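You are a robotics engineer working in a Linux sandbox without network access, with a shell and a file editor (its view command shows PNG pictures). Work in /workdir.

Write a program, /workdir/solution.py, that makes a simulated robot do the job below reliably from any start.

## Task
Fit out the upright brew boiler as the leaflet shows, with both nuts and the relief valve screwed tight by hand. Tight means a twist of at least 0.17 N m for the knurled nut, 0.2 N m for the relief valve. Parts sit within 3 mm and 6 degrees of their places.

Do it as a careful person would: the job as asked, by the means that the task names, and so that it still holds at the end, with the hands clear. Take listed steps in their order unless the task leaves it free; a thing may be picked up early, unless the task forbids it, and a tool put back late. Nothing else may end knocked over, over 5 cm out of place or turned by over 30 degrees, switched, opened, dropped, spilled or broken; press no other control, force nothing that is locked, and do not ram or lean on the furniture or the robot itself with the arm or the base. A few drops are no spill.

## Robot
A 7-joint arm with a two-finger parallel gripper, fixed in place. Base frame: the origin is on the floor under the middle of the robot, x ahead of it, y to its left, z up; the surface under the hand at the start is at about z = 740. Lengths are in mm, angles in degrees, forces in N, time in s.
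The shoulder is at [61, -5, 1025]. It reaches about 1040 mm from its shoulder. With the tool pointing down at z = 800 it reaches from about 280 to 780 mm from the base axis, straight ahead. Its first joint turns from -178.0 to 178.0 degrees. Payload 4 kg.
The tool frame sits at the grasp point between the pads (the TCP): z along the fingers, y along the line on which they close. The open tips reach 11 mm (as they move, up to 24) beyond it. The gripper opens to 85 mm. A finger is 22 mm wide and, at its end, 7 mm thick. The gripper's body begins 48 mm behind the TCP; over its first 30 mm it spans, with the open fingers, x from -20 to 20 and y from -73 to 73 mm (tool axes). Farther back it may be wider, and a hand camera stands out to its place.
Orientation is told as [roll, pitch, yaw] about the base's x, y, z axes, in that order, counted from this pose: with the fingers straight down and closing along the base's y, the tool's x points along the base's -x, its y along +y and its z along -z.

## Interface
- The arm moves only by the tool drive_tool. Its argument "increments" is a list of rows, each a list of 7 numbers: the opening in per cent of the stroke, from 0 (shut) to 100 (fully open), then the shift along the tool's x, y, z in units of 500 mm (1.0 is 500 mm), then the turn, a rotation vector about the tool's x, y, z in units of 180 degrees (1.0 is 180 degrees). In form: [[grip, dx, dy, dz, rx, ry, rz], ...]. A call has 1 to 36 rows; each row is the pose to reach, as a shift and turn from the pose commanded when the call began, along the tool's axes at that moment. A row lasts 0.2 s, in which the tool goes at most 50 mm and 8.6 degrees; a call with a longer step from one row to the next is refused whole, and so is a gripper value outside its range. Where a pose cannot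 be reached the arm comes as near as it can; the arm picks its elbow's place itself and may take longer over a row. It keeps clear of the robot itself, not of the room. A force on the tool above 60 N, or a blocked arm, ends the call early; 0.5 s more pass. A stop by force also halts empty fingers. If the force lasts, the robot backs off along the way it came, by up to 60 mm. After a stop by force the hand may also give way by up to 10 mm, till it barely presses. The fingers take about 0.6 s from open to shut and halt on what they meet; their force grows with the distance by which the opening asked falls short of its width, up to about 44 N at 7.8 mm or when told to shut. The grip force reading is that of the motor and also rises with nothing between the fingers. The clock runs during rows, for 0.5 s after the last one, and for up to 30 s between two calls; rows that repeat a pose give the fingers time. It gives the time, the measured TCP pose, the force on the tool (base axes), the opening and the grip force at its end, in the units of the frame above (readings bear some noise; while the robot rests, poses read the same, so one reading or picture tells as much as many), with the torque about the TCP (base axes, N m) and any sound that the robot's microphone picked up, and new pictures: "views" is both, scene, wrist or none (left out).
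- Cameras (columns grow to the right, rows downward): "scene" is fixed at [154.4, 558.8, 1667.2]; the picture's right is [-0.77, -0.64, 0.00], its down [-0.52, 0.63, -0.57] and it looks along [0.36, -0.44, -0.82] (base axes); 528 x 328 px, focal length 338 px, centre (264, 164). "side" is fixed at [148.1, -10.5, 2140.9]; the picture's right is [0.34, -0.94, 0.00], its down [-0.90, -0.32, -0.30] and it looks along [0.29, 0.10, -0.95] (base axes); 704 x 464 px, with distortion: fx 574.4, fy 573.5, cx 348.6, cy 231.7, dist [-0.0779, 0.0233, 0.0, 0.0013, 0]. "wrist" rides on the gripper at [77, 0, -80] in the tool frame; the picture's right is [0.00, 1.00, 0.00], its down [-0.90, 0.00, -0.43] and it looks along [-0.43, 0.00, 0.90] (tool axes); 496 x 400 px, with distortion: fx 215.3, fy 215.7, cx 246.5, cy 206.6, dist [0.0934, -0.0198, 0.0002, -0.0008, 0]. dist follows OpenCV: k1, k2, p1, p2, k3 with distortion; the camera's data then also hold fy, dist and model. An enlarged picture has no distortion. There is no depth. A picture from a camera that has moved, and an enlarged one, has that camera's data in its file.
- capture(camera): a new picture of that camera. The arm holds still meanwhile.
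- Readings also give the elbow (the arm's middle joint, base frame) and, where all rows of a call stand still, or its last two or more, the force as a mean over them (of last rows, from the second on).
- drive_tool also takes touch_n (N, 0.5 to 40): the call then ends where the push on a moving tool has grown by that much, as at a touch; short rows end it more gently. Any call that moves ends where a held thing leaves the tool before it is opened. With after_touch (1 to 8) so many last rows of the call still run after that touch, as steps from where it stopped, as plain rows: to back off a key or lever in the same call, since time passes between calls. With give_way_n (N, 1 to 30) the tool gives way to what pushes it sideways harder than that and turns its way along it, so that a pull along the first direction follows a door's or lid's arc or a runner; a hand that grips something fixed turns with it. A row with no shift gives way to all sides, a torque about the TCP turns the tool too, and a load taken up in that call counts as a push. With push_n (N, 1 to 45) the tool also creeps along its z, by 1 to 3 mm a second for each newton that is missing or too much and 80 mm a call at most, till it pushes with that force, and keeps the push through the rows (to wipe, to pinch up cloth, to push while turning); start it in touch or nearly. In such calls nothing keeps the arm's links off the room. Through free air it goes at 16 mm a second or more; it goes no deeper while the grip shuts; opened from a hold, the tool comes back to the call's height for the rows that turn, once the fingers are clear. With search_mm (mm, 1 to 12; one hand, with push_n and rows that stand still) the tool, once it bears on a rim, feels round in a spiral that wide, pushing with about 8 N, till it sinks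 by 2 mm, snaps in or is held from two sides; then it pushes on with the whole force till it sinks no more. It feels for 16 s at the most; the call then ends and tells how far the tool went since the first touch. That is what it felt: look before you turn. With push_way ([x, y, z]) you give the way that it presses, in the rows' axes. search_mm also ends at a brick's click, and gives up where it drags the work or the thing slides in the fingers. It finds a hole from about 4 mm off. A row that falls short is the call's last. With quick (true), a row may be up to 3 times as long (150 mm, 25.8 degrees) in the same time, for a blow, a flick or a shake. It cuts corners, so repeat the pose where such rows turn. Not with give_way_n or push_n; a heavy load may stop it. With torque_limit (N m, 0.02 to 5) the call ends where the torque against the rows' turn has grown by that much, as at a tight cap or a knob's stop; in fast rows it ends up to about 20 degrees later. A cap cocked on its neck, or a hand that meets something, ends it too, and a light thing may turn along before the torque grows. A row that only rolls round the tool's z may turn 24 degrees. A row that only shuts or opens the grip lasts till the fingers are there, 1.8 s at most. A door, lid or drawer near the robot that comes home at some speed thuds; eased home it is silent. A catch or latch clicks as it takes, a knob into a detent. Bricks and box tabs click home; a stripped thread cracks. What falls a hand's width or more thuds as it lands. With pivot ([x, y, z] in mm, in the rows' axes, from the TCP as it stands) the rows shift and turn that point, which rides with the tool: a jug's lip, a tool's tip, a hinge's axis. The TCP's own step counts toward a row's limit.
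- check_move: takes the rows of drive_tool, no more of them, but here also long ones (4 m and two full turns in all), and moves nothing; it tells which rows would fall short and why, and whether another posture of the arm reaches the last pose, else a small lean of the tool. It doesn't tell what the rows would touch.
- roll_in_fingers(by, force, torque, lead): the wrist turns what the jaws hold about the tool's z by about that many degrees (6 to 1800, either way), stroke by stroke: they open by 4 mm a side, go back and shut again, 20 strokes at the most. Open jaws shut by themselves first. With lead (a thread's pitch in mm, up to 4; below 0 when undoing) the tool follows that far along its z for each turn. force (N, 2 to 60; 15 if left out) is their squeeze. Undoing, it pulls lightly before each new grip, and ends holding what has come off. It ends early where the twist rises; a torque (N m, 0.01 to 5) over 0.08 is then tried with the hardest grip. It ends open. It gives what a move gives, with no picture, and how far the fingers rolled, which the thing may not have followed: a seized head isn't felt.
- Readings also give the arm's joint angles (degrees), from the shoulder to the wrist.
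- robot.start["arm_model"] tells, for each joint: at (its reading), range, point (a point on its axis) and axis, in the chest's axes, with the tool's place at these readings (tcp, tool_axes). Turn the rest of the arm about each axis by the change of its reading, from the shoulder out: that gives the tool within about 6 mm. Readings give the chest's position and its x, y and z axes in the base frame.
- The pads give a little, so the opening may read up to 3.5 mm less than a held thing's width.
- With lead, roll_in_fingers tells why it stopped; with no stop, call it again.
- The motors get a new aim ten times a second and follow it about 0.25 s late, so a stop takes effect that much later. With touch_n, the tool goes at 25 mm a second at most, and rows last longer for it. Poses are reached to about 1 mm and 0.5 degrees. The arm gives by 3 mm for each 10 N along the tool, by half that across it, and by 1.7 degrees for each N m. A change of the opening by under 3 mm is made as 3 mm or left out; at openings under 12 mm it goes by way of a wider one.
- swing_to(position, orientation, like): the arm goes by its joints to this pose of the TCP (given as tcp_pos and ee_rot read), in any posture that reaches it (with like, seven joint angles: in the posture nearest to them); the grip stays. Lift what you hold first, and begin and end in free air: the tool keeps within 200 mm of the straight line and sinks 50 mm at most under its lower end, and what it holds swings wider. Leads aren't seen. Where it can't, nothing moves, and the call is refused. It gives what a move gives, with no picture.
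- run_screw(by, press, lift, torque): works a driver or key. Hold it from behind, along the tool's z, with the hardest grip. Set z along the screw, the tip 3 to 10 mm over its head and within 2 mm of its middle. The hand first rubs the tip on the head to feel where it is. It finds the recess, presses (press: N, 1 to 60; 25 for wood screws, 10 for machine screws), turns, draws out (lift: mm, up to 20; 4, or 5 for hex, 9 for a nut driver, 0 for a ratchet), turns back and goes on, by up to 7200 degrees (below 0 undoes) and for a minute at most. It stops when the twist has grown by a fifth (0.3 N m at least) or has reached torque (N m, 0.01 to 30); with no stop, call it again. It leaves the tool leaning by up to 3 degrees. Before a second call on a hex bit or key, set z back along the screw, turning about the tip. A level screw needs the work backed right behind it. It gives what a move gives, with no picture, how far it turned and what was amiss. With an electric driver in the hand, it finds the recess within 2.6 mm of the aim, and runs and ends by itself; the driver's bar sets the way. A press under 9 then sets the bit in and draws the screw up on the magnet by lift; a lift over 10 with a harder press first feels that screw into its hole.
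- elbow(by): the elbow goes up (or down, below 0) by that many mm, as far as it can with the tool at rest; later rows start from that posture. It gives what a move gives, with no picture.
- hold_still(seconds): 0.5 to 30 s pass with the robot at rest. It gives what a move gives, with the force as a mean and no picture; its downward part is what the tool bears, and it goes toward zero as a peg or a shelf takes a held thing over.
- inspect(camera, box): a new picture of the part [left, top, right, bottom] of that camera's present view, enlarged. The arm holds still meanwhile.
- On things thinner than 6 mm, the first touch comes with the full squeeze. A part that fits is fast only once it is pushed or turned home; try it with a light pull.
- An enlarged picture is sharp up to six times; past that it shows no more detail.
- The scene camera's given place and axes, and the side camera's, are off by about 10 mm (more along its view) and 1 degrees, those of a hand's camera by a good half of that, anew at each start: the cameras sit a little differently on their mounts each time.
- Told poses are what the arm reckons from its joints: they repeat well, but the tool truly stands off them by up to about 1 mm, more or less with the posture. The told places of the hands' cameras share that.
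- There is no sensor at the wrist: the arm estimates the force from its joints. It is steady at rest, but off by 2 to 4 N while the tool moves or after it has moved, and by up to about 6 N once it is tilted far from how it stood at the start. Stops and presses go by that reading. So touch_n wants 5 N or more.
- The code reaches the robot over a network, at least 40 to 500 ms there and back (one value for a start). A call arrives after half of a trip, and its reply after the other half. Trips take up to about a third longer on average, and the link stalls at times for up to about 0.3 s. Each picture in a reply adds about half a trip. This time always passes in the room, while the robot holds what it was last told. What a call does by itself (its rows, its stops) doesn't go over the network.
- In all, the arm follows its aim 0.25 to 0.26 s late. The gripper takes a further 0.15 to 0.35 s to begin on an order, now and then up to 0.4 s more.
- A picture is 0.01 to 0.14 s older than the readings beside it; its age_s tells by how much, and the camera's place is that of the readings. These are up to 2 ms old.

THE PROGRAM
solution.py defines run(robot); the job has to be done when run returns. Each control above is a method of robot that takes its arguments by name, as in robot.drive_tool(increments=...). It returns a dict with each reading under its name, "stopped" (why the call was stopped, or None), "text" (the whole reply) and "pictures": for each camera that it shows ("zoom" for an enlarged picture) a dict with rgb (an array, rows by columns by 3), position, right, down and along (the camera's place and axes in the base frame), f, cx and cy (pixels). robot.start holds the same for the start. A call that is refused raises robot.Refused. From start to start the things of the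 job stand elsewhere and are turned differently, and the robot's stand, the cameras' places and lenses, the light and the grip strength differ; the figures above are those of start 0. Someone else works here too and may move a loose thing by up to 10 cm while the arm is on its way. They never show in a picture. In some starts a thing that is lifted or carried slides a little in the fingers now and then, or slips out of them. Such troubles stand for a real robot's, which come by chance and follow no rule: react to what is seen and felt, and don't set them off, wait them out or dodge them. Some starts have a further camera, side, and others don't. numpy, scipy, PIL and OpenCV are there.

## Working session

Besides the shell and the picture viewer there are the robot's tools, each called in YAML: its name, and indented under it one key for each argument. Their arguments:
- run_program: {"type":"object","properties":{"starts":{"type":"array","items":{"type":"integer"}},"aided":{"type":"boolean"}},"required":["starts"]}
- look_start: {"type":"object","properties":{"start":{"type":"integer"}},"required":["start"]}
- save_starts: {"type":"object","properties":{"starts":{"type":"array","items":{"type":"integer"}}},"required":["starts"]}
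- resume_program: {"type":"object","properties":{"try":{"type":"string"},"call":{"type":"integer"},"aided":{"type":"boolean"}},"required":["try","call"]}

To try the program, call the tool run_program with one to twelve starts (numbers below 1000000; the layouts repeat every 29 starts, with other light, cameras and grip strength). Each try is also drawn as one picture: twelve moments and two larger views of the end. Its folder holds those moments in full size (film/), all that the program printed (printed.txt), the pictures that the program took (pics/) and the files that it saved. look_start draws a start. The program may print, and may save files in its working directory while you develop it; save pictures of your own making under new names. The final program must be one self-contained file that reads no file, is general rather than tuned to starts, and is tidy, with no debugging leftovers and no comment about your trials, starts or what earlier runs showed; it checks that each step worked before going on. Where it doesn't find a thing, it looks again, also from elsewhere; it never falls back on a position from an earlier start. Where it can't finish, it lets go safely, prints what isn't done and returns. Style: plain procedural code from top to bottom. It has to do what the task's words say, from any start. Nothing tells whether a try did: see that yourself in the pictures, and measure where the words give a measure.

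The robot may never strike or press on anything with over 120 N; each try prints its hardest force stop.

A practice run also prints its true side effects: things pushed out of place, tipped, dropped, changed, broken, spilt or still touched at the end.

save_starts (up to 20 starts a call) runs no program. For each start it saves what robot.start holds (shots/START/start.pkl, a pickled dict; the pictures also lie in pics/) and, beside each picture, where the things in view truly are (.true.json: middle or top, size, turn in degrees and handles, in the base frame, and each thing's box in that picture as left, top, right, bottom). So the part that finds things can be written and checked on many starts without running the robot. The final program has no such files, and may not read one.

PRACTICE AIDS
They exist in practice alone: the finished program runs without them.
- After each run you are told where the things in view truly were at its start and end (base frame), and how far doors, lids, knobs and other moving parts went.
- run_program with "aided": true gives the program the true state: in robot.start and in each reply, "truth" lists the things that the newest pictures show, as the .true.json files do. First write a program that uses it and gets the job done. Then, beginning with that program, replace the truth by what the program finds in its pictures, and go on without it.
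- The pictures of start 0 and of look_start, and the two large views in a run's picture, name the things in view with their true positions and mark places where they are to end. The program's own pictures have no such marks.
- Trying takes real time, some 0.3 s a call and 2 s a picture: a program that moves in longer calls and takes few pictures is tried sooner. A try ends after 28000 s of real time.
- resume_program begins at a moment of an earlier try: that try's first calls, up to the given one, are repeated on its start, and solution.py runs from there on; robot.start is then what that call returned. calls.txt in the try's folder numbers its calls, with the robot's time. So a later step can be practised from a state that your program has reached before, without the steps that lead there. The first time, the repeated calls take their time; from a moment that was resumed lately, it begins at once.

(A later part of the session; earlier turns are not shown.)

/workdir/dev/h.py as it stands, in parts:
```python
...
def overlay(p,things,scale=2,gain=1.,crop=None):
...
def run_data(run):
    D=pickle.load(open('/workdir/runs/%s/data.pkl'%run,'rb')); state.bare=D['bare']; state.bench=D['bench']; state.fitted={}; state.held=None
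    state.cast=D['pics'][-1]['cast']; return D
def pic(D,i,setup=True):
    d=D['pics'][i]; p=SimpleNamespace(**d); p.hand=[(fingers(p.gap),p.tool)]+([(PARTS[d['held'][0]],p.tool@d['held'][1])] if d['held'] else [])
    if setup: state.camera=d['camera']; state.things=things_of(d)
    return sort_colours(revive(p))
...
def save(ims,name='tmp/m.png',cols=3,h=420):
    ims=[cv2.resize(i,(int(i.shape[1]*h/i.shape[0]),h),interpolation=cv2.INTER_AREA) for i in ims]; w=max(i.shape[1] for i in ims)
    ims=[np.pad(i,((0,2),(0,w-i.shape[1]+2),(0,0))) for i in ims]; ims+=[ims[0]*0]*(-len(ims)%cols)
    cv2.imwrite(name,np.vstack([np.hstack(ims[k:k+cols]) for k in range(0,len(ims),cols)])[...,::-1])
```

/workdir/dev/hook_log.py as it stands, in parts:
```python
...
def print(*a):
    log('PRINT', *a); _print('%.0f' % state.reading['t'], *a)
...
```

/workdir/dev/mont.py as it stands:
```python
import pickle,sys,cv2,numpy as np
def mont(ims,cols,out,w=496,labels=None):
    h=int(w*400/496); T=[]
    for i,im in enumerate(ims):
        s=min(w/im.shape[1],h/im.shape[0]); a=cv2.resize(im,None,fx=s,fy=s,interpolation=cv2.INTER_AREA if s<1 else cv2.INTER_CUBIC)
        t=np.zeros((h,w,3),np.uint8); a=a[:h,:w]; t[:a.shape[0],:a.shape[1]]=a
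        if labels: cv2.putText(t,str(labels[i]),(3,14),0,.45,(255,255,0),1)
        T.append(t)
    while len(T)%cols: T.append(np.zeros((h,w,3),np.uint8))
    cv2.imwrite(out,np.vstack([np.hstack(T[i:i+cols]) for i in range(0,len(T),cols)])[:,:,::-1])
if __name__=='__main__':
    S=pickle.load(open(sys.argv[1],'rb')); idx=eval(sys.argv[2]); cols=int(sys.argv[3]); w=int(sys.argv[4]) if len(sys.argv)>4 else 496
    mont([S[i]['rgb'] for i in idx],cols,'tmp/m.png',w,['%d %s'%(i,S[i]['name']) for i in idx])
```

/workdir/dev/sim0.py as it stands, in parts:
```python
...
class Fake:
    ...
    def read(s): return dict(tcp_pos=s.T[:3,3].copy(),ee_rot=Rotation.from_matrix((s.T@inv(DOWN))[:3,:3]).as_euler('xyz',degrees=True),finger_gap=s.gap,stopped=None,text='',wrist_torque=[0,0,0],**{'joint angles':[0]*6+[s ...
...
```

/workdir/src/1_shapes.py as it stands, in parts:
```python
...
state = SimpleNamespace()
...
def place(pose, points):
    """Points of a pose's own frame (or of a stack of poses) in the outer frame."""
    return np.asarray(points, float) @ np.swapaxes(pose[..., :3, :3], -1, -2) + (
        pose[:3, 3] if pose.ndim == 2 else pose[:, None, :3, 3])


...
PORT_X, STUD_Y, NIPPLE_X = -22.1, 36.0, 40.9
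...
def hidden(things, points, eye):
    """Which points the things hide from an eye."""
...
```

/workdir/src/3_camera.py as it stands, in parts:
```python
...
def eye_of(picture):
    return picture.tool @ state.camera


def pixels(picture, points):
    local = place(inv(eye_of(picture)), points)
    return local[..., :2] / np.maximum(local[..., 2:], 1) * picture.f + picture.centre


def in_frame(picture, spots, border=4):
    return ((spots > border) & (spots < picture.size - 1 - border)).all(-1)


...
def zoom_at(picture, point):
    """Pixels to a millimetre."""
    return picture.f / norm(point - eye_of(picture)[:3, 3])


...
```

```bash
cd /workdir; awk '/install copper/{f=1} f' runs/021_start5/log.txt | cut -c1-260 | head -150
```

```text
 422.8 #160 > install copper washer
 422.8 #160   > take copper washer
 422.8 #160     < plan_grasp copper washer parking None slant 0 goal [635.6 293.1 775.2] spare 12 flat 0 cpu 0.2
 422.8 #161     . drive n=9 g=33.0  -> [533.7, 299.7, 853.1] [-0.1, 0.3, -104.4] gap 32.8 F [1.2, -1.1, 0.5] T [0.09, 0.06, 0.21] q [ 44  45  22  78 -18  60  57]  
 425.7 #162     snap 33
 425.7 #163     . drive n=5 g=33.0  -> [636.3, 292.2, 851.6] [0.2, 0.0, -105.0] gap 32.8 F [-0.2, 0.4, 0.8] T [-0.2, -0.15, 0.19] q [ 36  56  22  54 -19  73  58]  
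 427.5 #164     snap 34
 427.5 #164     < locate copper washer [635.5 292.5 756. ] yaw 7.4 tilt 0.0 sure 0.72 truth [([636.0, 293.0, 757.0], -93.0, 0)] cpu 0.2
 427.5 #164     < plan_grasp copper washer parking None slant 0 goal [635.3 292.6 776.8] spare 12 flat 0 cpu 0.2
 427.5 #164     > pick copper washer
 427.5 #165       . drive n=1 g=36.0  -> [636.2, 292.3, 851.8] [0.2, 0.0, -105.0] gap 36.0 F [-0.4, 0.3, 0.7] T [-0.19, -0.16, 0.19] q [ 36  56  22  54 -19  73  58]  
 429.4 #166       . drive n=3 g=36.0  -> [635.3, 292.9, 802.6] [-0.2, -0.1, -97.7] gap 36.0 F [1.1, 0.5, 0.7] T [-0.09, 0.11, 0.04] q [ 35  60  20  56 -18  67  65]  
 430.6 #167       . drive n=2 g=36.0  -> [635.3, 292.1, 795.1] [-0.1, -0.1, -97.7] gap 36.0 F [0.8, -0.8, -0.1] T [0.08, 0.08, 0.08] q [ 35  60  19  57 -18  66  65]  
 431.6 #168       . drive n=5 g=36.0 {'touch_n': 8} -> [635.2, 292.9, 776.7] [0.1, 0.1, -97.3] gap 36.0 F [0.2, -1.2, 0.9] T [0.06, -0.08, 0.14] q [ 35  61  20  58 -20  64  66]  
 433.2 #169       . drive n=1 g=21.0  -> [635.3, 292.5, 776.5] [0.1, 0.1, -97.3] gap 23.9 F [0.6, -1.5, 1.1] T [0.09, -0.03, 0.19] q [ 35  61  20  58 -20  64  66]  
 434.6 #170       . drive n=3 g=21.0  -> [635.5, 292.6, 811.8] [0.1, 0.1, -97.3] gap 23.9 F [0.4, 0.0, -0.5] T [-0.08, 0.02, 0.05] q [ 35  59  20  56 -19  68  66]  
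 435.8 #170   > put_in copper washer
 435.8 #171     . drive n=11 g=21.0  -> [700.1, 54.9, 995.0] [0.4, 0.1, -87.5] gap 23.9 F [1.1, -1.0, -0.6] T [0.03, 0.06, 0.14] q [ 10  51  18  37 -14  93  93]  
 438.8 #172     snap 35
 438.8 #172       fit boiler [703.8 129.1 814.9] yaw 77.7 tilt 0.3 moved [-0.2  0.1  0. ] [ 0.  -0.   0.1] support 0.83
 438.8 #172     < track_boiler True [704.2 129.3 739.1] yaw 77.7 tilt 0.3 truth [([704.0, 129.0, 816.0], 78.0, 0)] cpu 0.1
 438.8 #173     snap 36
 438.8 #173     held moved True [-0.3 -0.2  0.3] [ 0.   0.1 -0. ] world [700.4  54.2 974.1] yaw 17.2 tilt 0.3 truth [([700.0, 55.0, 976.0], -83.0, 0)]
 438.8 #174     . drive n=5 g=21.0  -> [711.2, 170.3, 909.6] [0.4, 0.3, -86.6] gap 23.7 F [1.0, -0.6, 1.1] T [-0.08, 0.06, 0.14] q [ 20  58  19  37 -16  86  85]  
 441.3 #175     . drive n=2 g=21.0  -> [712.5, 169.1, 909.0] [0.3, 0.3, -87.1] gap 23.7 F [0.3, -1.4, -0.2] T [0.06, -0.03, 0.15] q [ 20  59  19  37 -16  86  84]  
 442.3 #176     . drive n=11 g=21.0 {'touch_n': 6} -> [712.2, 169.7, 893.7] [0.3, 0.3, -87.1] gap 23.7 F [1.4, 0.7, -0.4] T [-0.23, 0.06, 0.02] q [ 20  59  18  39 -16  83  85] stopped in row 9: the force on the tool changed by as much as was asked; the command
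 444.8 #177     . drive n=3 g=21.0  -> [712.2, 169.7, 909.5] [0.4, 0.3, -87.1] gap 23.7 F [0.1, 0.0, 0.5] T [-0.08, -0.08, 0.09] q [ 20  59  18  37 -16  86  84]  
 446.0 #178     . drive n=8 g=21.0  -> [726.4, 72.3, 996.9] [0.3, -0.5, -42.1] gap 23.7 F [0.0, -0.3, 0.1] T [0.0, -0.17, 0.12] q [  8  58  11  21  -9 101 134]  
 448.3 #179     snap 37
 448.3 #179       fit boiler [703.8 129.1 814.9] yaw 77.5 tilt 0.3 moved [0. 0. 0.] [-0.   0.  -0.2] support 0.83
 448.3 #179     < track_boiler True [704.1 129.3 739.1] yaw 77.5 tilt 0.3 truth [([704.0, 129.0, 816.0], 78.0, 0)] cpu 0.1
 448.3 #180     snap 38
 448.3 #180     held moved True [-1.  -0.1 -0.5] [  0. -20.  -0.] world [727.8  71.1 976.5] yaw 62.5 tilt 20.5 truth [([726.0, 73.0, 982.0], -34.0, 28)]
 448.3 #181     . drive n=7 g=21.0  -> [714.0, 163.7, 906.8] [5.7, 16.4, -40.4] gap 23.7 F [-0.3, -0.9, 0.6] T [0.14, -0.08, 0.03] q [  7  69   2  17 -18 101 130]  
 451.1 #182     . drive n=2 g=21.0  -> [714.4, 165.0, 908.5] [5.5, 16.8, -40.5] gap 23.7 F [-1.0, 0.2, 0.3] T [-0.09, -0.18, 0.11] q [  7  70   2  14 -19 103 130]  
 452.1 #183     . drive n=11 g=21.0 {'touch_n': 6} -> [715.9, 164.6, 894.4] [5.7, 16.4, -39.9] gap 23.7 F [-0.5, -0.2, -1.0] T [0.0, -0.11, 0.15] q [  7  69   2  18 -18 100 131] stopped in row 9: the force on the tool changed by as much as was asked; the comma
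 454.6 #184     . drive n=3 g=21.0  -> [714.5, 165.3, 907.8] [5.7, 16.4, -40.4] gap 23.7 F [0.2, 1.1, 1.8] T [-0.29, -0.14, 0.06] q [  7  69   2  16 -18 102 130]  
 455.8 #185     . drive n=34 g=21.0  -> [688.7, 167.9, 975.2] [0.1, 20.1, 122.7] gap 23.7 F [0.3, -1.4, 0.8] T [0.21, -0.05, 0.23] q [ 42  54  52  50 -21  81 -64]  
 463.3 #186     snap 39
 463.3 #186       fit boiler [704.2 129.  814.9] yaw 77.8 tilt 0.3 moved [-0.  -0.5 -0. ] [ 0.  -0.   0.3] support 0.88
 463.3 #186     < track_boiler True [704.6 129.2 739.1] yaw 77.8 tilt 0.3 truth [([704.0, 129.0, 816.0], 78.0, 0)] cpu 0.1
 463.3 #187     snap 40
 463.3 #187     held moved True [-0.4 -0.2 -1. ] [  0. -20.   0.] world [691.5 164.  956.3] yaw -132.7 tilt 19.9 truth [([692.0, 162.0, 962.0], 130.0, 7)]
 463.3 #188     . drive n=4 g=21.0  -> [704.8, 179.1, 905.0] [-0.6, 39.6, 122.7] gap 23.7 F [1.6, -0.6, 1.3] T [-0.04, 0.25, 0.14] q [ 54  64  59  59 -13  65 -75]  
 465.6 #189     . drive n=2 g=21.0  -> [706.4, 178.4, 903.6] [0.1, 40.1, 123.2] gap 23.7 F [1.6, -1.3, 0.6] T [0.22, 0.13, 0.15] q [ 54  65  59  58 -13  66 -75]  
 466.6 #190     . drive n=2 g=21.0  -> [705.1, 178.6, 904.5] [0.1, 40.1, 123.2] gap 23.7 F [1.6, -1.5, 0.7] T [0.15, 0.22, 0.22] q [ 54  65  59  58 -13  66 -75]  
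 467.6 #191     . drive n=11 g=21.0 {'touch_n': 6} -> [705.0, 179.4, 890.9] [-0.7, 40.1, 122.6] gap 23.7 F [-0.5, 0.3, 1.4] T [-0.01, 0.1, 0.04] q [ 55  66  59  60 -13  64 -76] stopped in row 8: the force on the tool changed by as much as was asked; the comman
 469.9 #192     . drive n=3 g=21.0  -> [706.1, 178.3, 904.6] [-0.2, 40.1, 123.0] gap 23.7 F [1.3, -0.9, -1.3] T [0.06, 0.07, 0.12] q [ 54  65  59  58 -13  66 -76]  
 471.1 #193     . drive n=29 g=21.0  -> [697.6, 132.3, 968.2] [0.0, 40.4, -132.2] gap 23.7 F [1.7, 0.2, -0.8] T [-0.01, -0.1, 0.46] q [ -5  35  -4  88 -47  39  82]  
 477.6 #194     snap 41
 477.6 #194       fit boiler [703.9 129.4 814.9] yaw 77.4 tilt 0.3 moved [0.3 0.4 0. ] [-0.   0.  -0.5] support 0.79
 477.6 #194     < track_boiler True [704.3 129.6 739.1] yaw 77.4 tilt 0.3 truth [([704.0, 129.0, 816.0], 78.0, 0)] cpu 0.1
 477.6 #195     snap 42
 477.6 #195     held moved True [ 0.1 -0.  -0.1] [-6.4 -0.   7.6] world [704.8 140.6 952.3] yaw -37.4 tilt 0.4 truth [([705.0, 140.0, 958.0], -125.0, 13)]
 477.6 #196     . drive n=3 g=21.0  -> [708.2, 160.3, 903.2] [0.3, 40.3, -122.0] gap 23.7 F [2.0, 1.1, 0.4] T [-0.06, -0.08, 0.49] q [ -6  44  -9  83 -46  39  92]  
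 479.7 #197     . drive n=2 g=21.0  -> [707.1, 160.7, 904.6] [0.3, 40.3, -122.0] gap 23.7 F [2.7, 0.1, 0.9] T [-0.07, 0.09, 0.54] q [ -6  44  -9  84 -46  39  92]  
 480.7 #198     . drive n=2 g=21.0  -> [708.0, 160.5, 903.6] [0.2, 40.3, -122.6] gap 23.7 F [2.2, -2.1, 0.6] T [0.22, -0.04, 0.46] q [ -6  44  -9  84 -46  39  92]  
 481.8 #199     . drive n=11 g=21.0 {'touch_n': 6} -> [707.4, 160.2, 892.2] [0.3, 40.2, -122.1] gap 23.7 F [0.5, -0.4, 1.7] T [-0.13, -0.02, 0.27] q [ -7  45 -10  84 -46  38  93] stopped in row 8: the force on the tool changed by as much as was asked; the comm
 483.9 #200     . drive n=2 g=21.0  -> [707.9, 161.2, 905.0] [0.4, 40.2, -122.0] gap 23.7 F [2.4, 0.9, -0.3] T [0.02, 0.06, 0.3] q [ -6  44  -9  83 -46  39  91]  
 484.9 #201     . drive n=22 g=21.0  -> [703.4, 137.2, 967.5] [-0.2, 40.6, 162.4] gap 23.7 F [2.3, -0.3, 1.7] T [0.04, 0.18, 0.13] q [ 54  40  51  92 -15  26 -26]  
 490.1 #202     snap 43
 490.1 #202       fit boiler [702.7 129.2 814.9] yaw 78.0 tilt 0.3 moved [-0.5  1.2  0. ] [ 0.  -0.   0.6] support 0.69
 490.1 #202     < track_boiler True [703.  129.4 739.1] yaw 78.0 tilt 0.3 truth [([704.0, 129.0, 816.0], 78.0, 0)] cpu 0.1
 490.1 #203     snap 44
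 490.1 #203     held moved True [ 0.2  0.  -0.3] [ 0.  0. -0.] world [714.  134.2 952.1] yaw -102.7 tilt 0.6 truth [([714.0, 134.0, 957.0], 170.0, 12)]
 490.1 #204     . drive n=3 g=21.0  -> [699.2, 170.3, 902.9] [0.4, 40.0, 163.2] gap 23.7 F [1.5, 0.9, 1.5] T [-0.2, 0.17, 0.15] q [ 55  47  48  93 -18  20 -29]  
 492.1 #205     . drive n=2 g=21.0  -> [700.4, 171.3, 904.7] [-0.4, 40.0, 163.2] gap 23.7 F [0.5, 1.9, 0.1] T [-0.25, -0.13, 0.06] q [ 54  46  47  93 -18  20 -29]  
 493.1 #206     . drive n=2 g=21.0  -> [700.3, 170.4, 903.4] [-0.3, 40.5, 163.3] gap 23.7 F [3.3, -0.8, 0.8] T [0.05, 0.16, 0.16] q [ 55  47  47  94 -18  19 -29]  
 494.1 #207     . drive n=11 g=21.0 {'touch_n': 6} -> [699.7, 171.6, 891.0] [-0.3, 40.4, 162.8] gap 23.7 F [3.0, -0.2, 2.0] T [0.26, 0.17, 0.34] q [ 55  48  47  94 -18  18 -30] stopped in row 8: the force on the tool changed by as much as was asked; the comman
 496.4 #208     . drive n=3 g=21.0  -> [700.3, 169.8, 903.2] [0.4, 39.9, 163.2] gap 23.7 F [2.9, 1.5, -0.1] T [-0.33, 0.15, -0.08] q [ 55  47  48  93 -18  21 -29]  
 497.6 #209     . drive n=10 g=21.0  -> [706.8, 135.0, 968.2] [-0.7, 40.0, 117.7] gap 23.7 F [1.6, -0.6, 1.2] T [-0.02, 0.31, 0.08] q [ 52  62  68  56 -18  73 -70]  
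 500.3 #210     snap 45
 500.3 #210       fit boiler [702.9 129.5 814.9] yaw 77.9 tilt 0.3 moved [ 0.4 -0.2 -0. ] [-0.   0.  -0.1] support 0.61
 500.3 #210     < track_boiler True [703.3 129.7 739.1] yaw 77.9 tilt 0.3 truth [([704.0, 129.0, 816.0], 78.0, 0)] cpu 0.1
 500.3 #211     snap 46
 500.3 #211     held moved True [ 0.1  0.  -0.2] [ 0.  0. -0.] world [712.2 125.6 952.9] yaw -147.0 tilt 0.7 truth [([712.0, 126.0, 958.0], 126.0, 12)]
 500.3 #212     . drive n=4 g=21.0  -> [706.8, 178.9, 903.5] [0.1, 40.0, 118.3] gap 23.7 F [1.0, 0.3, 1.7] T [-0.12, 0.17, -0.07] q [ 53  69  66  52 -20  73 -76]  
 502.5 #213     . drive n=11 g=21.0 {'touch_n': 6} -> [706.6, 179.9, 890.8] [0.2, 40.0, 118.4] gap 23.7 F [3.2, -0.8, 1.5] T [-0.02, 0.48, -0.09] q [ 54  70  67  52 -21  72 -76] stopped in row 8: the force on the tool changed by as much as was asked; the comma
 504.8 #214     . drive n=3 g=21.0  -> [707.5, 178.7, 904.0] [-0.8, 40.0, 117.2] gap 23.7 F [0.4, 0.6, 0.1] T [-0.14, -0.03, 0.1] q [ 54  69  67  52 -21  73 -77]  
 506.0 #214     > park copper washer
 506.0 #215       snap 47
 506.0 #215       held moved True [ 0.1 -0.  -0.1] [ 0. -0. -0.] world [712.9 169.3 888.8] yaw -147.4 tilt 0.7 truth [([713.0, 170.0, 893.0], 125.0, 12)]
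 506.0 #215   PRINT Trouble with the copper washer: there is no place to set the copper washer down.
 506.0 #215   > recover 
 506.0 #216     . drive n=9 g=21.0  -> [708.0, 179.4, 1003.6] [-0.8, 39.9, 117.3] gap 23.7 F [0.7, -0.7, 0.7] T [0.03, -0.02, 0.14] q [ 50  63  68  42 -18  85 -74]  
 509.1 #216   > survey copper washer
 509.1 #217     . drive n=34 g=21.0  -> [490.5, -221.0, 1071.2] [-0.2, -0.1, -83.9] gap 23.7 F [1.7, -0.3, 0.6] T [-0.05, 0.17, 0.18] q [-11  25  27  72 -11  86 133]  
 516.7 #218     snap 48
 516.7 #219     . drive n=6 g=21.0  -> [489.4, -49.2, 1069.9] [0.3, 0.1, -77.2] gap 23.7 F [-0.4, 0.7, 0.9] T [-0.29, -0.07, 0.18] q [ 10  17  23  83  -7  81 116]  
 518.7 #220     snap 49
 518.7 #221     . drive n=6 g=21.0  -> [490.2, 119.9, 1069.5] [-0.1, 0.2, -70.0] gap 23.7 F [2.5, -0.3, 1.5] T [-0.01, 0.34, 0.09] q [25 19 14 80 -5 82 99]  
 520.7 #222     snap 50
 520.7 #223     . drive n=6 g=21.0  -> [489.9, 290.1, 1068.3] [-0.2, -0.2, -63.6] gap 23.7 F [-0.3, 0.2, 1.0] T [-0.11, -0.07, 0.01] q [40 29 10 64 -5 88 86]  
 522.7 #224     snap 51
 522.7 #225     . drive n=8 g=21.0  -> [489.4, 459.6, 1070.5] [0.2, 0.0, -59.2] gap 23.7 F [0.7, 0.7, 1.0] T [-0.18, 0.0, 0.14] q [ 48  51   7  23  -6 106  76]  
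 525.2 #226     snap 52
 525.2 #227     . drive n=26 g=21.0  -> [568.4, 376.0, 1070.0] [0.3, 0.0, 117.0] gap 23.7 F [-0.7, 1.4, 0.3] T [-0.27, -0.32, 0.14] q [ 41  53  28  18 -24 110 -94]  
 531.2 #228     snap 53
 531.2 #229     . drive n=7 g=21.0  -> [600.0, 229.8, 1070.8] [-0.4, 0.2, 112.7] gap 23.7 F [-0.2, 0.7, 0.9] T [-0.18, -0.01, 0.1] q [ 35  42  33  44 -21  98 -80]  
 533.6 #230     snap 54
 533.6 #231     . drive n=6 g=21.0  -> [600.4, 59.8, 1069.3] [0.0, -0.2, 107.1] gap 23.7 F [0.6, 0.5, 0.8] T [-0.21, -0.12, 0.21] q [ 22  35  34  58 -19  92 -67]  
 535.6 #232     snap 55
 535.6 #233     . drive n=6 g=21.0  -> [600.7, -109.6, 1070.5] [0.0, 0.3, 101.1] gap 23.7 F [-0.1, 1.3, 0.6] T [-0.29, -0.11, 0.18] q [  5  36  37  55 -21  94 -54]  
 537.6 #234     snap 56
 537.6 #235     . drive n=7 g=21.0  -> [600.0, -279.6, 1068.9] [0.3, -0.1, 96.0] gap 23.7 F [1.1, 0.8, 0.0] T [-0.24, 0.03, 0.14] q [-18  47  35  34 -26 103 -47]  
 539.8 #236     snap 57
 539.8 #236     < track_boiler True [704.5 129.3 739.1] yaw 77.9 tilt 0.3 truth [([704.0, 129.0, 816.0], 78.0, 0)] cpu 0.4
 539.8 #236     < locate thermostat probe [760.8 -56.8 785.9] yaw 4.6 tilt 5.4 sure 0.53 truth [([759.0, -59.0, 787.0], -65.0, 0)] cpu 1.2
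 539.8 #236     < locate relief valve [576.2 -18.2 752.4] yaw -32.6 tilt 93.0 sure 0.64 truth [([577.0, -19.0, 752.0], 28.0, 93)] cpu 4.8
 539.8 #236     < locate first nut [594.1 309.3 753.9] yaw -0.4 tilt 0.0 sure 0.74 truth [([664.0, 115.0, 884.0], -34.0, 0), ([594.0, 309.0, 754.0], -83.0, 0)] cpu 0.9
 539.8 #236   < survey 
        boiler [704.1 129.1 814.9] yaw 77.9 tilt 0.3
        gasket [699.3 107.4 866.5] yaw -102.1 tilt 0.3
        heating element [699.4 107.5 836.3] yaw -102.1 tilt 0.3
        first nut [664.2 114.9 882.9] yaw 77.9 tilt 0.3
        board 1 [597.6 335.3 747.9] yaw -93.1 tilt 0.0
        board 2 [ 738.7 -122.9  790. ] yaw -65.4 tilt 0.0
        leaflet [1005.9  144.   871.4] yaw -90.0 tilt 55.0
        thermostat probe [760.8 -56.8 785.9] yaw 4.6 tilt 5.4
        relief valve [576.2 -18.2 752.4] yaw -32.6 tilt 93.0
        second nut [594.1 309.3 753.9] yaw -0.4 tilt 0.0
 cam [ 7.3  4.6 -2.5] [0.07, -0.1, 0.06] cpu 10.3
 539.8 #236   > put_in copper washer
 539.8 #237     . drive n=26 g=21.0  -> [697.5, 131.3, 969.4] [0.4, 40.3, -121.6] gap 23.7 F [1.8, 1.6, -2.3] T [-0.1, -0.13, 0.37] q [-10  38 -10  81 -40  47  86]  
 555.7 #238     snap 58
 555.7 #238       fit boiler [704.  129.5 814.9] yaw 77.4 tilt 0.3 moved [ 0.3  0.2 -0. ] [-0.   0.  -0.6] support 0.82
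 555.7 #238     < track_boiler True [704.3 129.7 739.1] yaw 77.4 tilt 0.3 truth [([704.0, 129.0, 816.0], 78.0, 0)] cpu 0.1
 555.7 #239     snap 59
 555.7 #239     held moved True [ 0.3  0.4 -0.1] [ 0.  0. -0.] world [703.5 140.6 954.5] yaw -26.9 tilt 0.3 truth [([703.0, 140.0, 959.0], -113.0, 17)]
 555.7 #240     . drive n=3 g=21.0  -> [706.7, 159.7, 902.8] [0.0, 40.3, -122.5] gap 23.7 F [1.8, 0.5, -0.9] T [0.05, -0.14, 0.45] q [ -9  44 -13  84 -42  38  89]  
 557.7 #241     . drive n=11 g=21.0 {'touch_n': 6} -> [707.0, 159.7, 891.9] [0.6, 40.4, -122.1] gap 23.7 F [0.6, 0.3, 0.3] T [-0.16, -0.06, 0.28] q [ -9  45 -14  84 -43  36  91] stopped in row 8: the force on the tool changed by as much as was asked; the comma
 559.8 #242     . drive n=2 g=21.0  -> [706.2, 160.2, 903.5] [0.7, 40.4, -122.0] gap 23.7 F [3.6, 0.9, -1.0] T [0.11, 0.15, 0.44] q [ -9  44 -14  84 -42  37  90]  
 560.9 #243     . drive n=20 g=21.0  -> [704.7, 137.4, 967.8] [0.0, 40.0, 162.1] gap 23.7 F [1.5, -0.6, 0.6] T [0.09, 0.11, 0.31] q [ 52  40  48  90 -12  27 -29]  
 565.6 #244     snap 60
 565.6 #244       fit boiler [702.8 129.5 814.9] yaw 77.9 tilt 0.3 moved [-0.3  1.2  0. ] [ 0.  -0.   0.5] support 0.64
 565.6 #244     < track_boiler True [703.1 129.7 739.1] yaw 77.9 tilt 0.3 truth [([704.0, 129.0, 816.0], 78.0, 0)] cpu 0.1
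 565.6 #245     snap 61
 565.6 #245     held moved True [ 0.2  0.  -0.1] [ 0.  0. -0.] world [715.1 133.9 953.1] yaw -102.9 tilt 0.1 truth [([715.0, 134.0, 957.0], 171.0, 17)]
 565.6 #246     . drive n=4 g=21.0  -> [700.0, 172.1, 902.0] [-0.4, 40.0, 162.7] gap 23.7 F [2.2, -1.8, 1.0] T [0.34, 0.2, 0.35] q [ 54  46  46  93 -14  20 -32]  
 567.9 #247     . drive n=2 g=21.0  -> [700.1, 173.2, 903.5] [0.3, 40.6, 163.1] gap 23.7 F [0.9, 1.8, 1.7] T [-0.05, 0.12, 0.04] q [ 55  47  47  93 -14  20 -33]  
 568.9 #248     . drive n=2 g=21.0  -> [701.3, 172.9, 902.6] [-0.4, 40.0, 162.7] gap 23.7 F [0.8, -0.2, 1.3] T [0.01, 0.08, 0.29] q [ 54  46  46  93 -14  20 -32]  
 569.9 #249     . drive n=2 g=21.0  -> [699.7, 172.2, 902.7] [-0.4, 40.0, 162.7] gap 23.7 F [0.8, 1.0, 1.1] T [-0.05, -0.02, 0.16] q [ 54  46  46  93 -14  20 -32]  
 570.9 #250     . drive n=11 g=21.0 {'touch_n': 6} -> [700.4, 172.6, 890.0] [0.2, 40.5, 163.1] gap 23.7 F [2.3, -0.2, 2.3] T [0.01, 0.27, 0.2] q [ 54  48  46  94 -14  18 -33] stopped in row 8: the force on the tool changed by as much as was asked; the commande
 573.2 #251     . drive n=3 g=21.0  -> [700.6, 172.5, 902.7] [0.2, 40.0, 163.1] gap 23.7 F [2.9, 1.6, 1.4] T [-0.08, 0.26, -0.08] q [ 54  47  46  92 -14  20 -33]  
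 574.4 #252     . drive n=3 g=21.0  -> [703.2, 137.0, 968.0] [-0.1, 40.2, 162.9] gap 23.7 F [1.9, -1.6, 1.1] T [0.28, 0.13, 0.18] q [ 52  39  47  92 -11  25 -29]  
 575.7 #253     snap 62
 575.7 #253       fit boiler [702.7 129.  814.9] yaw 77.3 tilt 0.3 moved [-0.5 -0.1  0. ] [-0.   0.  -0.6] support 0.71
 575.7 #253     < track_boiler True [703.1 129.2 739.1] yaw 77.3 tilt 0.3 truth [([704.0, 129.0, 816.0], 78.0, 0)] cpu 0.1
 575.7 #254     snap 63
 575.7 #254     held moved True [ 0.1 -0.  -0.2] [ 0.  0. -0.] world [713.7 133.6 953.6] yaw -102.0 tilt 0.3 truth [([713.0, 134.0, 958.0], 172.0, 17)]
```

```bash
cd /workdir; cat > dev/v6.py <<'E'
exec(open('/workdir/dev/h.py').read())
D=run_data(sys.argv[1]); ims=[]
for i in eval(sys.argv[2]):
    p=pic(D,i); m=list(state.things.values())+p.hand[1:]
    ims.append(overlay(p,m,2)); ims.append(overlay(p,[],2))
save(ims,cols=int(sys.argv[3]) if len(sys.argv)>3 else 4,h=400)
E
python3 dev/v6.py 021_start5 "[35,36,37,38,40,42]"; grep -h "touch_n': 6" -B0 runs/01[78]_*/log.txt runs/021*/log.txt | grep "g=21" | cut -c1-170 | head -40
```

```text
 627.9 #194     . drive n=11 g=21.0 {'touch_n': 6} -> [625.1, 176.5, 892.1] [-0.1, 0.1, -68.3] gap 23.5 F [-0.4, 0.2, 2.3] T [0.0, -0.02, 0.07] q [-10  68 -80  65  66  91
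 686.6 #200     . drive n=11 g=21.0 {'touch_n': 6} -> [589.7, 10.5, 892.0] [0.0, -0.7, 144.7] gap 24.1 F [1.0, 2.0, 2.2] T [-0.41, 0.0, 0.0] q [-26  49 -52  80  38  70 -6
 953.9 #302     . drive n=11 g=21.0 {'touch_n': 6} -> [767.5, 92.4, 892.3] [-0.4, 12.5, 157.4] gap 23.6 F [2.1, -1.6, 2.9] T [0.35, 0.27, 0.15] q [  6  56 -12  46  18  68
 848.7 #321     . drive n=11 g=21.0 {'touch_n': 6} -> [585.4, 181.2, 892.3] [0.0, 6.0, -71.7] gap 24.1 F [-1.3, -1.8, 2.2] T [0.24, -0.36, -0.11] q [  6  42 -17  75   6  
 646.7 #208     . drive n=11 g=21.0 {'touch_n': 6} -> [749.1, 22.4, 891.9] [-0.3, 5.5, 152.1] gap 23.6 F [-2.0, -1.4, 0.6] T [0.06, -0.42, 0.12] q [ -9  62 -41  42  40  8
 766.6 #228     . drive n=11 g=21.0 {'touch_n': 6} -> [702.6, -66.6, 886.6] [-1.1, 0.0, 142.1] gap 23.5 F [-0.5, -0.2, 0.8] T [0.07, -0.17, 0.07] q [-23  62 -51  50  43  
 510.3 #215     . drive n=11 g=21.0 {'touch_n': 6} -> [620.9, 118.9, 892.0] [-0.3, 0.3, -149.6] gap 23.6 F [0.7, -1.3, 3.6] T [0.21, 0.13, -0.11] q [ 28  45  32  73 -24  
 480.0 #178     . drive n=11 g=21.0 {'touch_n': 6} -> [768.7, 92.9, 892.3] [0.3, 11.9, 157.7] gap 23.6 F [2.9, -0.8, 2.3] T [0.0, 0.29, 0.09] q [ 27  63  56  46 -44  76 -
 498.5 #210     . drive n=11 g=21.0 {'touch_n': 6} -> [584.8, 185.6, 892.5] [-0.4, 6.0, 78.2] gap 23.5 F [0.8, -0.3, 2.0] T [0.07, 0.04, -0.18] q [  45   49   46   73  -2
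 442.3 #176     . drive n=11 g=21.0 {'touch_n': 6} -> [712.2, 169.7, 893.7] [0.3, 0.3, -87.1] gap 23.7 F [1.4, 0.7, -0.4] T [-0.23, 0.06, 0.02] q [ 20  59  18  39 -16  83
 452.1 #183     . drive n=11 g=21.0 {'touch_n': 6} -> [715.9, 164.6, 894.4] [5.7, 16.4, -39.9] gap 23.7 F [-0.5, -0.2, -1.0] T [0.0, -0.11, 0.15] q [  7  69   2  18 -18 1
 467.6 #191     . drive n=11 g=21.0 {'touch_n': 6} -> [705.0, 179.4, 890.9] [-0.7, 40.1, 122.6] gap 23.7 F [-0.5, 0.3, 1.4] T [-0.01, 0.1, 0.04] q [ 55  66  59  60 -13  6
 481.8 #199     . drive n=11 g=21.0 {'touch_n': 6} -> [707.4, 160.2, 892.2] [0.3, 40.2, -122.1] gap 23.7 F [0.5, -0.4, 1.7] T [-0.13, -0.02, 0.27] q [ -7  45 -10  84 -46 
 494.1 #207     . drive n=11 g=21.0 {'touch_n': 6} -> [699.7, 171.6, 891.0] [-0.3, 40.4, 162.8] gap 23.7 F [3.0, -0.2, 2.0] T [0.26, 0.17, 0.34] q [ 55  48  47  94 -18  1
 502.5 #213     . drive n=11 g=21.0 {'touch_n': 6} -> [706.6, 179.9, 890.8] [0.2, 40.0, 118.4] gap 23.7 F [3.2, -0.8, 1.5] T [-0.02, 0.48, -0.09] q [ 54  70  67  52 -21  
 557.7 #241     . drive n=11 g=21.0 {'touch_n': 6} -> [707.0, 159.7, 891.9] [0.6, 40.4, -122.1] gap 23.7 F [0.6, 0.3, 0.3] T [-0.16, -0.06, 0.28] q [ -9  45 -14  84 -43  
 570.9 #250     . drive n=11 g=21.0 {'touch_n': 6} -> [700.4, 172.6, 890.0] [0.2, 40.5, 163.1] gap 23.7 F [2.3, -0.2, 2.3] T [0.01, 0.27, 0.2] q [ 54  48  46  94 -14  18 
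 577.7 #256     . drive n=11 g=21.0 {'touch_n': 6} -> [700.3, 172.8, 890.1] [0.1, 40.2, 162.1] gap 23.7 F [1.2, -0.9, 1.8] T [0.08, 0.09, 0.39] q [ 54  48  46  93 -14  19
 584.4 #262     . drive n=11 g=21.0 {'touch_n': 6} -> [701.5, 172.5, 890.8] [0.0, 40.2, 162.6] gap 23.7 F [1.6, 1.3, 1.8] T [-0.17, 0.17, 0.18] q [ 54  48  46  93 -14  19
 592.2 #269     . drive n=11 g=21.0 {'touch_n': 6} -> [699.6, 172.1, 890.1] [-0.6, 40.3, 162.6] gap 23.7 F [1.2, 0.8, 1.5] T [-0.12, -0.04, 0.09] q [ 53  47  45  94 -13  
 598.9 #275     . drive n=11 g=21.0 {'touch_n': 6} -> [700.3, 172.8, 889.6] [-0.4, 40.4, 161.9] gap 23.7 F [1.0, -0.2, 1.4] T [0.04, 0.15, 0.3] q [ 54  48  46  93 -13  18
 650.8 #303     . drive n=11 g=21.0 {'touch_n': 6} -> [707.5, 160.1, 892.6] [0.2, 40.8, -122.7] gap 23.2 F [-0.4, 0.8, 0.4] T [-0.02, -0.16, 0.17] q [-12  46 -19  84 -39 
 658.1 #310     . drive n=11 g=21.0 {'touch_n': 6} -> [707.6, 160.1, 892.3] [0.2, 40.4, -122.5] gap 23.2 F [-0.2, 0.1, 1.1] T [-0.19, -0.08, 0.28] q [-12  46 -19  84 -37 
 668.0 #316     . drive n=11 g=21.0 {'touch_n': 6} -> [701.2, 172.3, 890.8] [-0.7, 40.4, 161.6] gap 23.2 F [2.3, -1.4, 1.1] T [0.04, 0.28, 0.35] q [ 53  47  43  93  -8  1
 675.5 #323     . drive n=11 g=21.0 {'touch_n': 6} -> [706.6, 170.9, 892.7] [-0.1, 30.8, 162.1] gap 23.2 F [0.9, 0.8, 1.3] T [-0.11, 0.18, 0.07] q [ 43  46  35  83 -10  3
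 685.5 #329     . drive n=11 g=21.0 {'touch_n': 6} -> [710.1, 163.1, 893.7] [0.1, 30.8, -122.2] gap 23.2 F [-1.2, 0.5, -0.8] T [0.05, -0.26, 0.12] q [ -2  45  -8  76 -28 
 693.4 #336     . drive n=11 g=21.0 {'touch_n': 6} -> [708.8, 162.4, 892.3] [0.8, 31.0, -121.9] gap 23.2 F [1.1, 0.6, 1.9] T [-0.35, 0.04, 0.27] q [ -2  45  -9  77 -27  4
 745.5 #364     . drive n=11 g=21.0 {'touch_n': 6} -> [707.7, 160.7, 891.3] [0.7, 51.6, -121.9] gap 23.2 F [2.4, -0.7, 1.6] T [-0.17, -0.07, 0.66] q [-32  59 -51  90 -14 
 754.3 #372     . drive n=11 g=21.0 {'touch_n': 6} -> [709.5, 160.2, 890.9] [0.3, 51.1, -106.7] gap 23.2 F [1.1, 0.5, 0.4] T [0.04, -0.25, 0.43] q [-30  64 -51  74  -8  4
```

View /workdir/tmp/m.png

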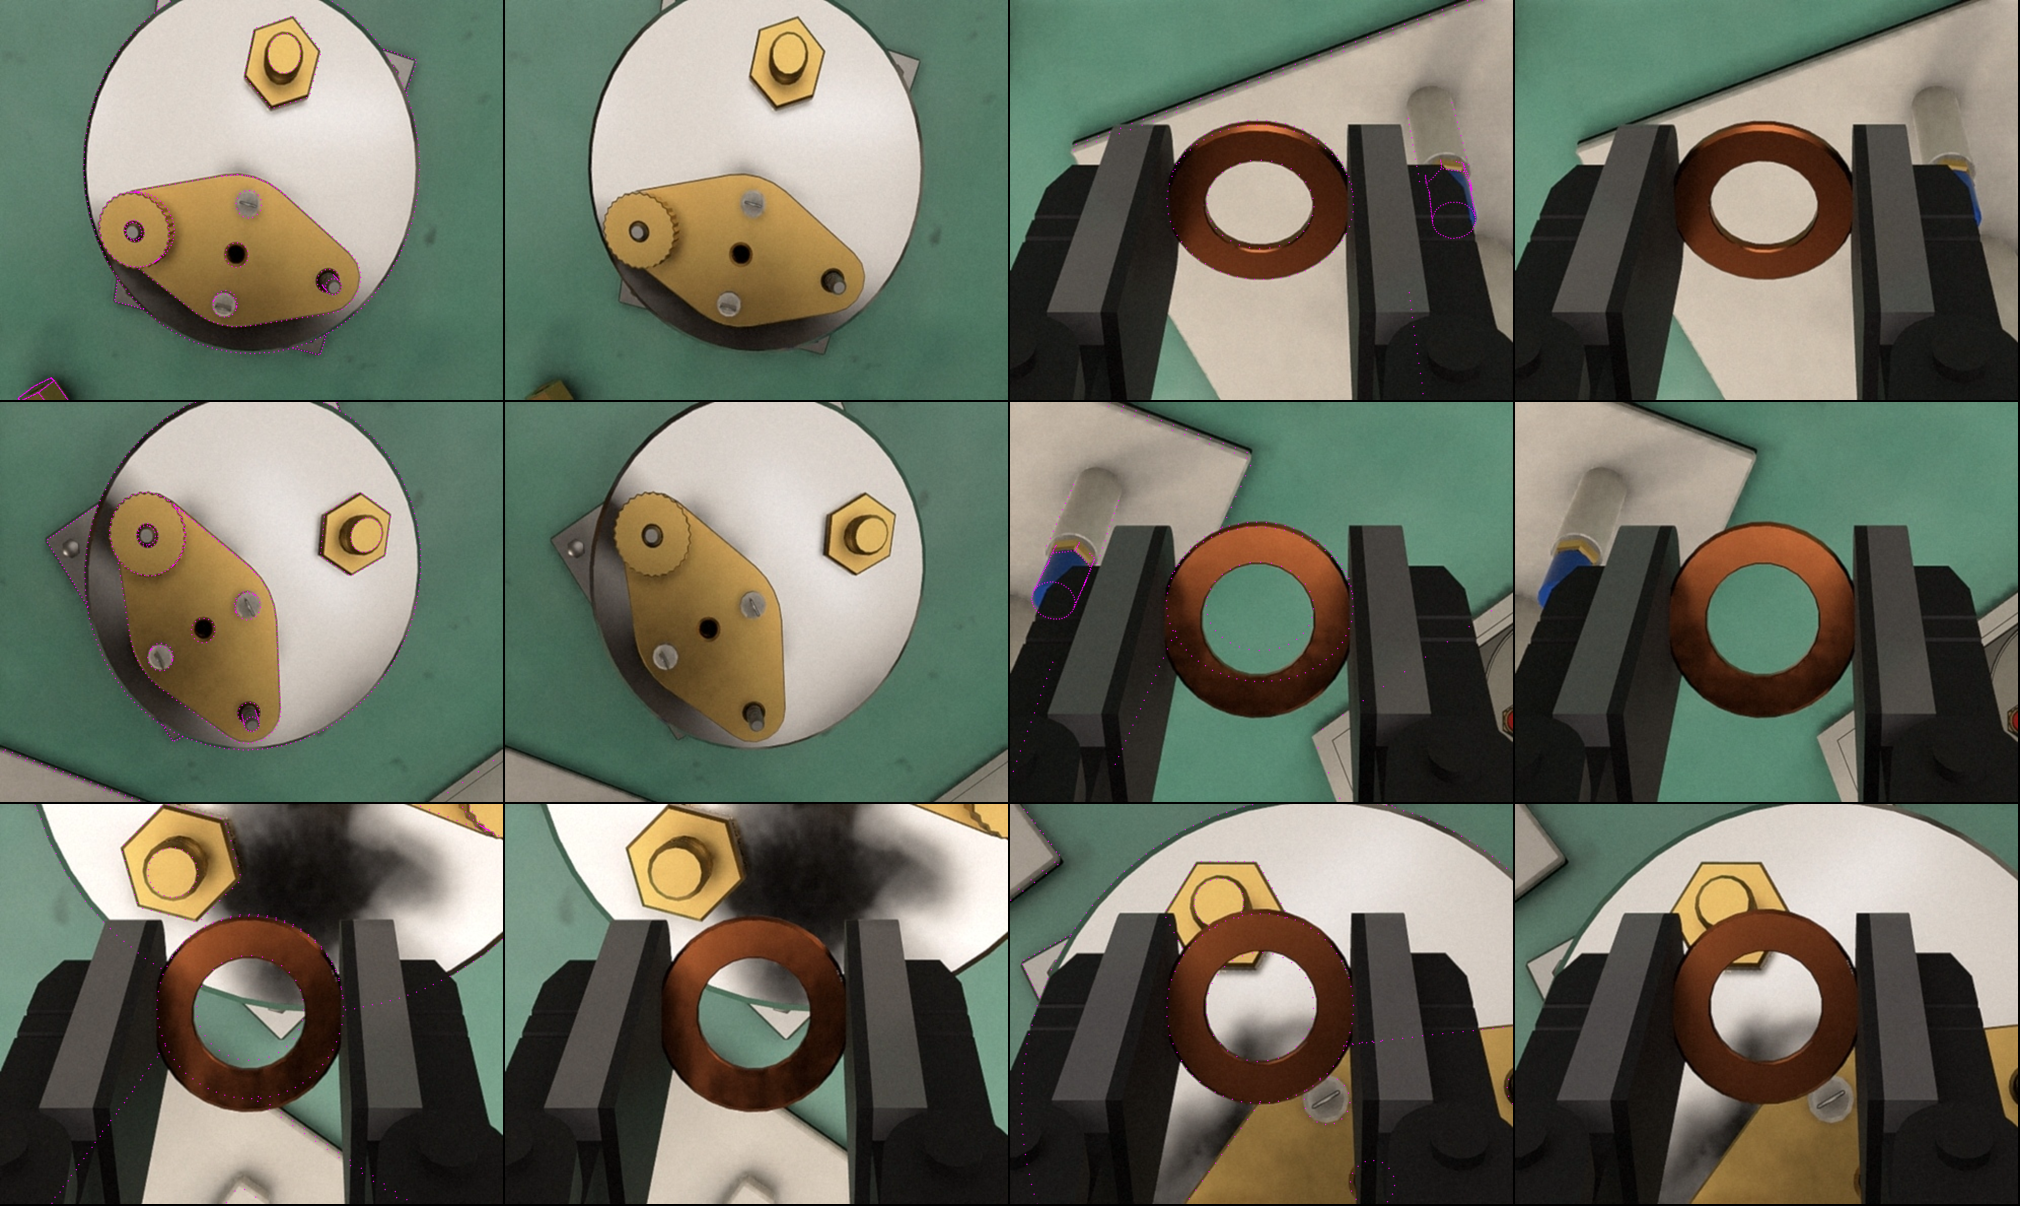

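```bash
cd /workdir; cat > dev/v7.py <<'E'
exec(open('/workdir/dev/h.py').read())
ims=[]
for run in ['021_start5','018_start0','018_start6']:
    D=run_data(run); pic(D,20); B=state.things['boiler'][1]
    for i in range(len(D['pics'])):
        p=pic(D,i,False); pt=place(B,(NIPPLE_X,0,134)); u=pixels(p,pt); z=zoom_at(p,pt)
        e=eye_of(p)[:3,3]-pt; sl=np.degrees(np.arccos(e[2]/norm(e)))
        if in_frame(p,u,30) and z>2.6 and sl>25 and not hidden(p.hand,pt[None],eye_of(p)[:3,3])[0] and len(ims)<12 and i<36:
            r=int(18*z); c=p.rgb[max(0,int(u[1])-r):int(u[1])+r,max(0,int(u[0])-r):int(u[0])+r]
            print(run,i,round(z,1),round(sl)); ims.append(cv2.resize(np.clip(c*1.3,0,255).astype(np.uint8),(400,400),interpolation=cv2.INTER_CUBIC))
save(ims,cols=4,h=400)
E
python3 dev/v7.py
```

```text
021_start5 13 2.6 39
021_start5 20 2.9 26
018_start0 20 2.9 28
018_start0 26 2.7 27
018_start6 20 2.9 27
018_start6 26 2.7 26
```

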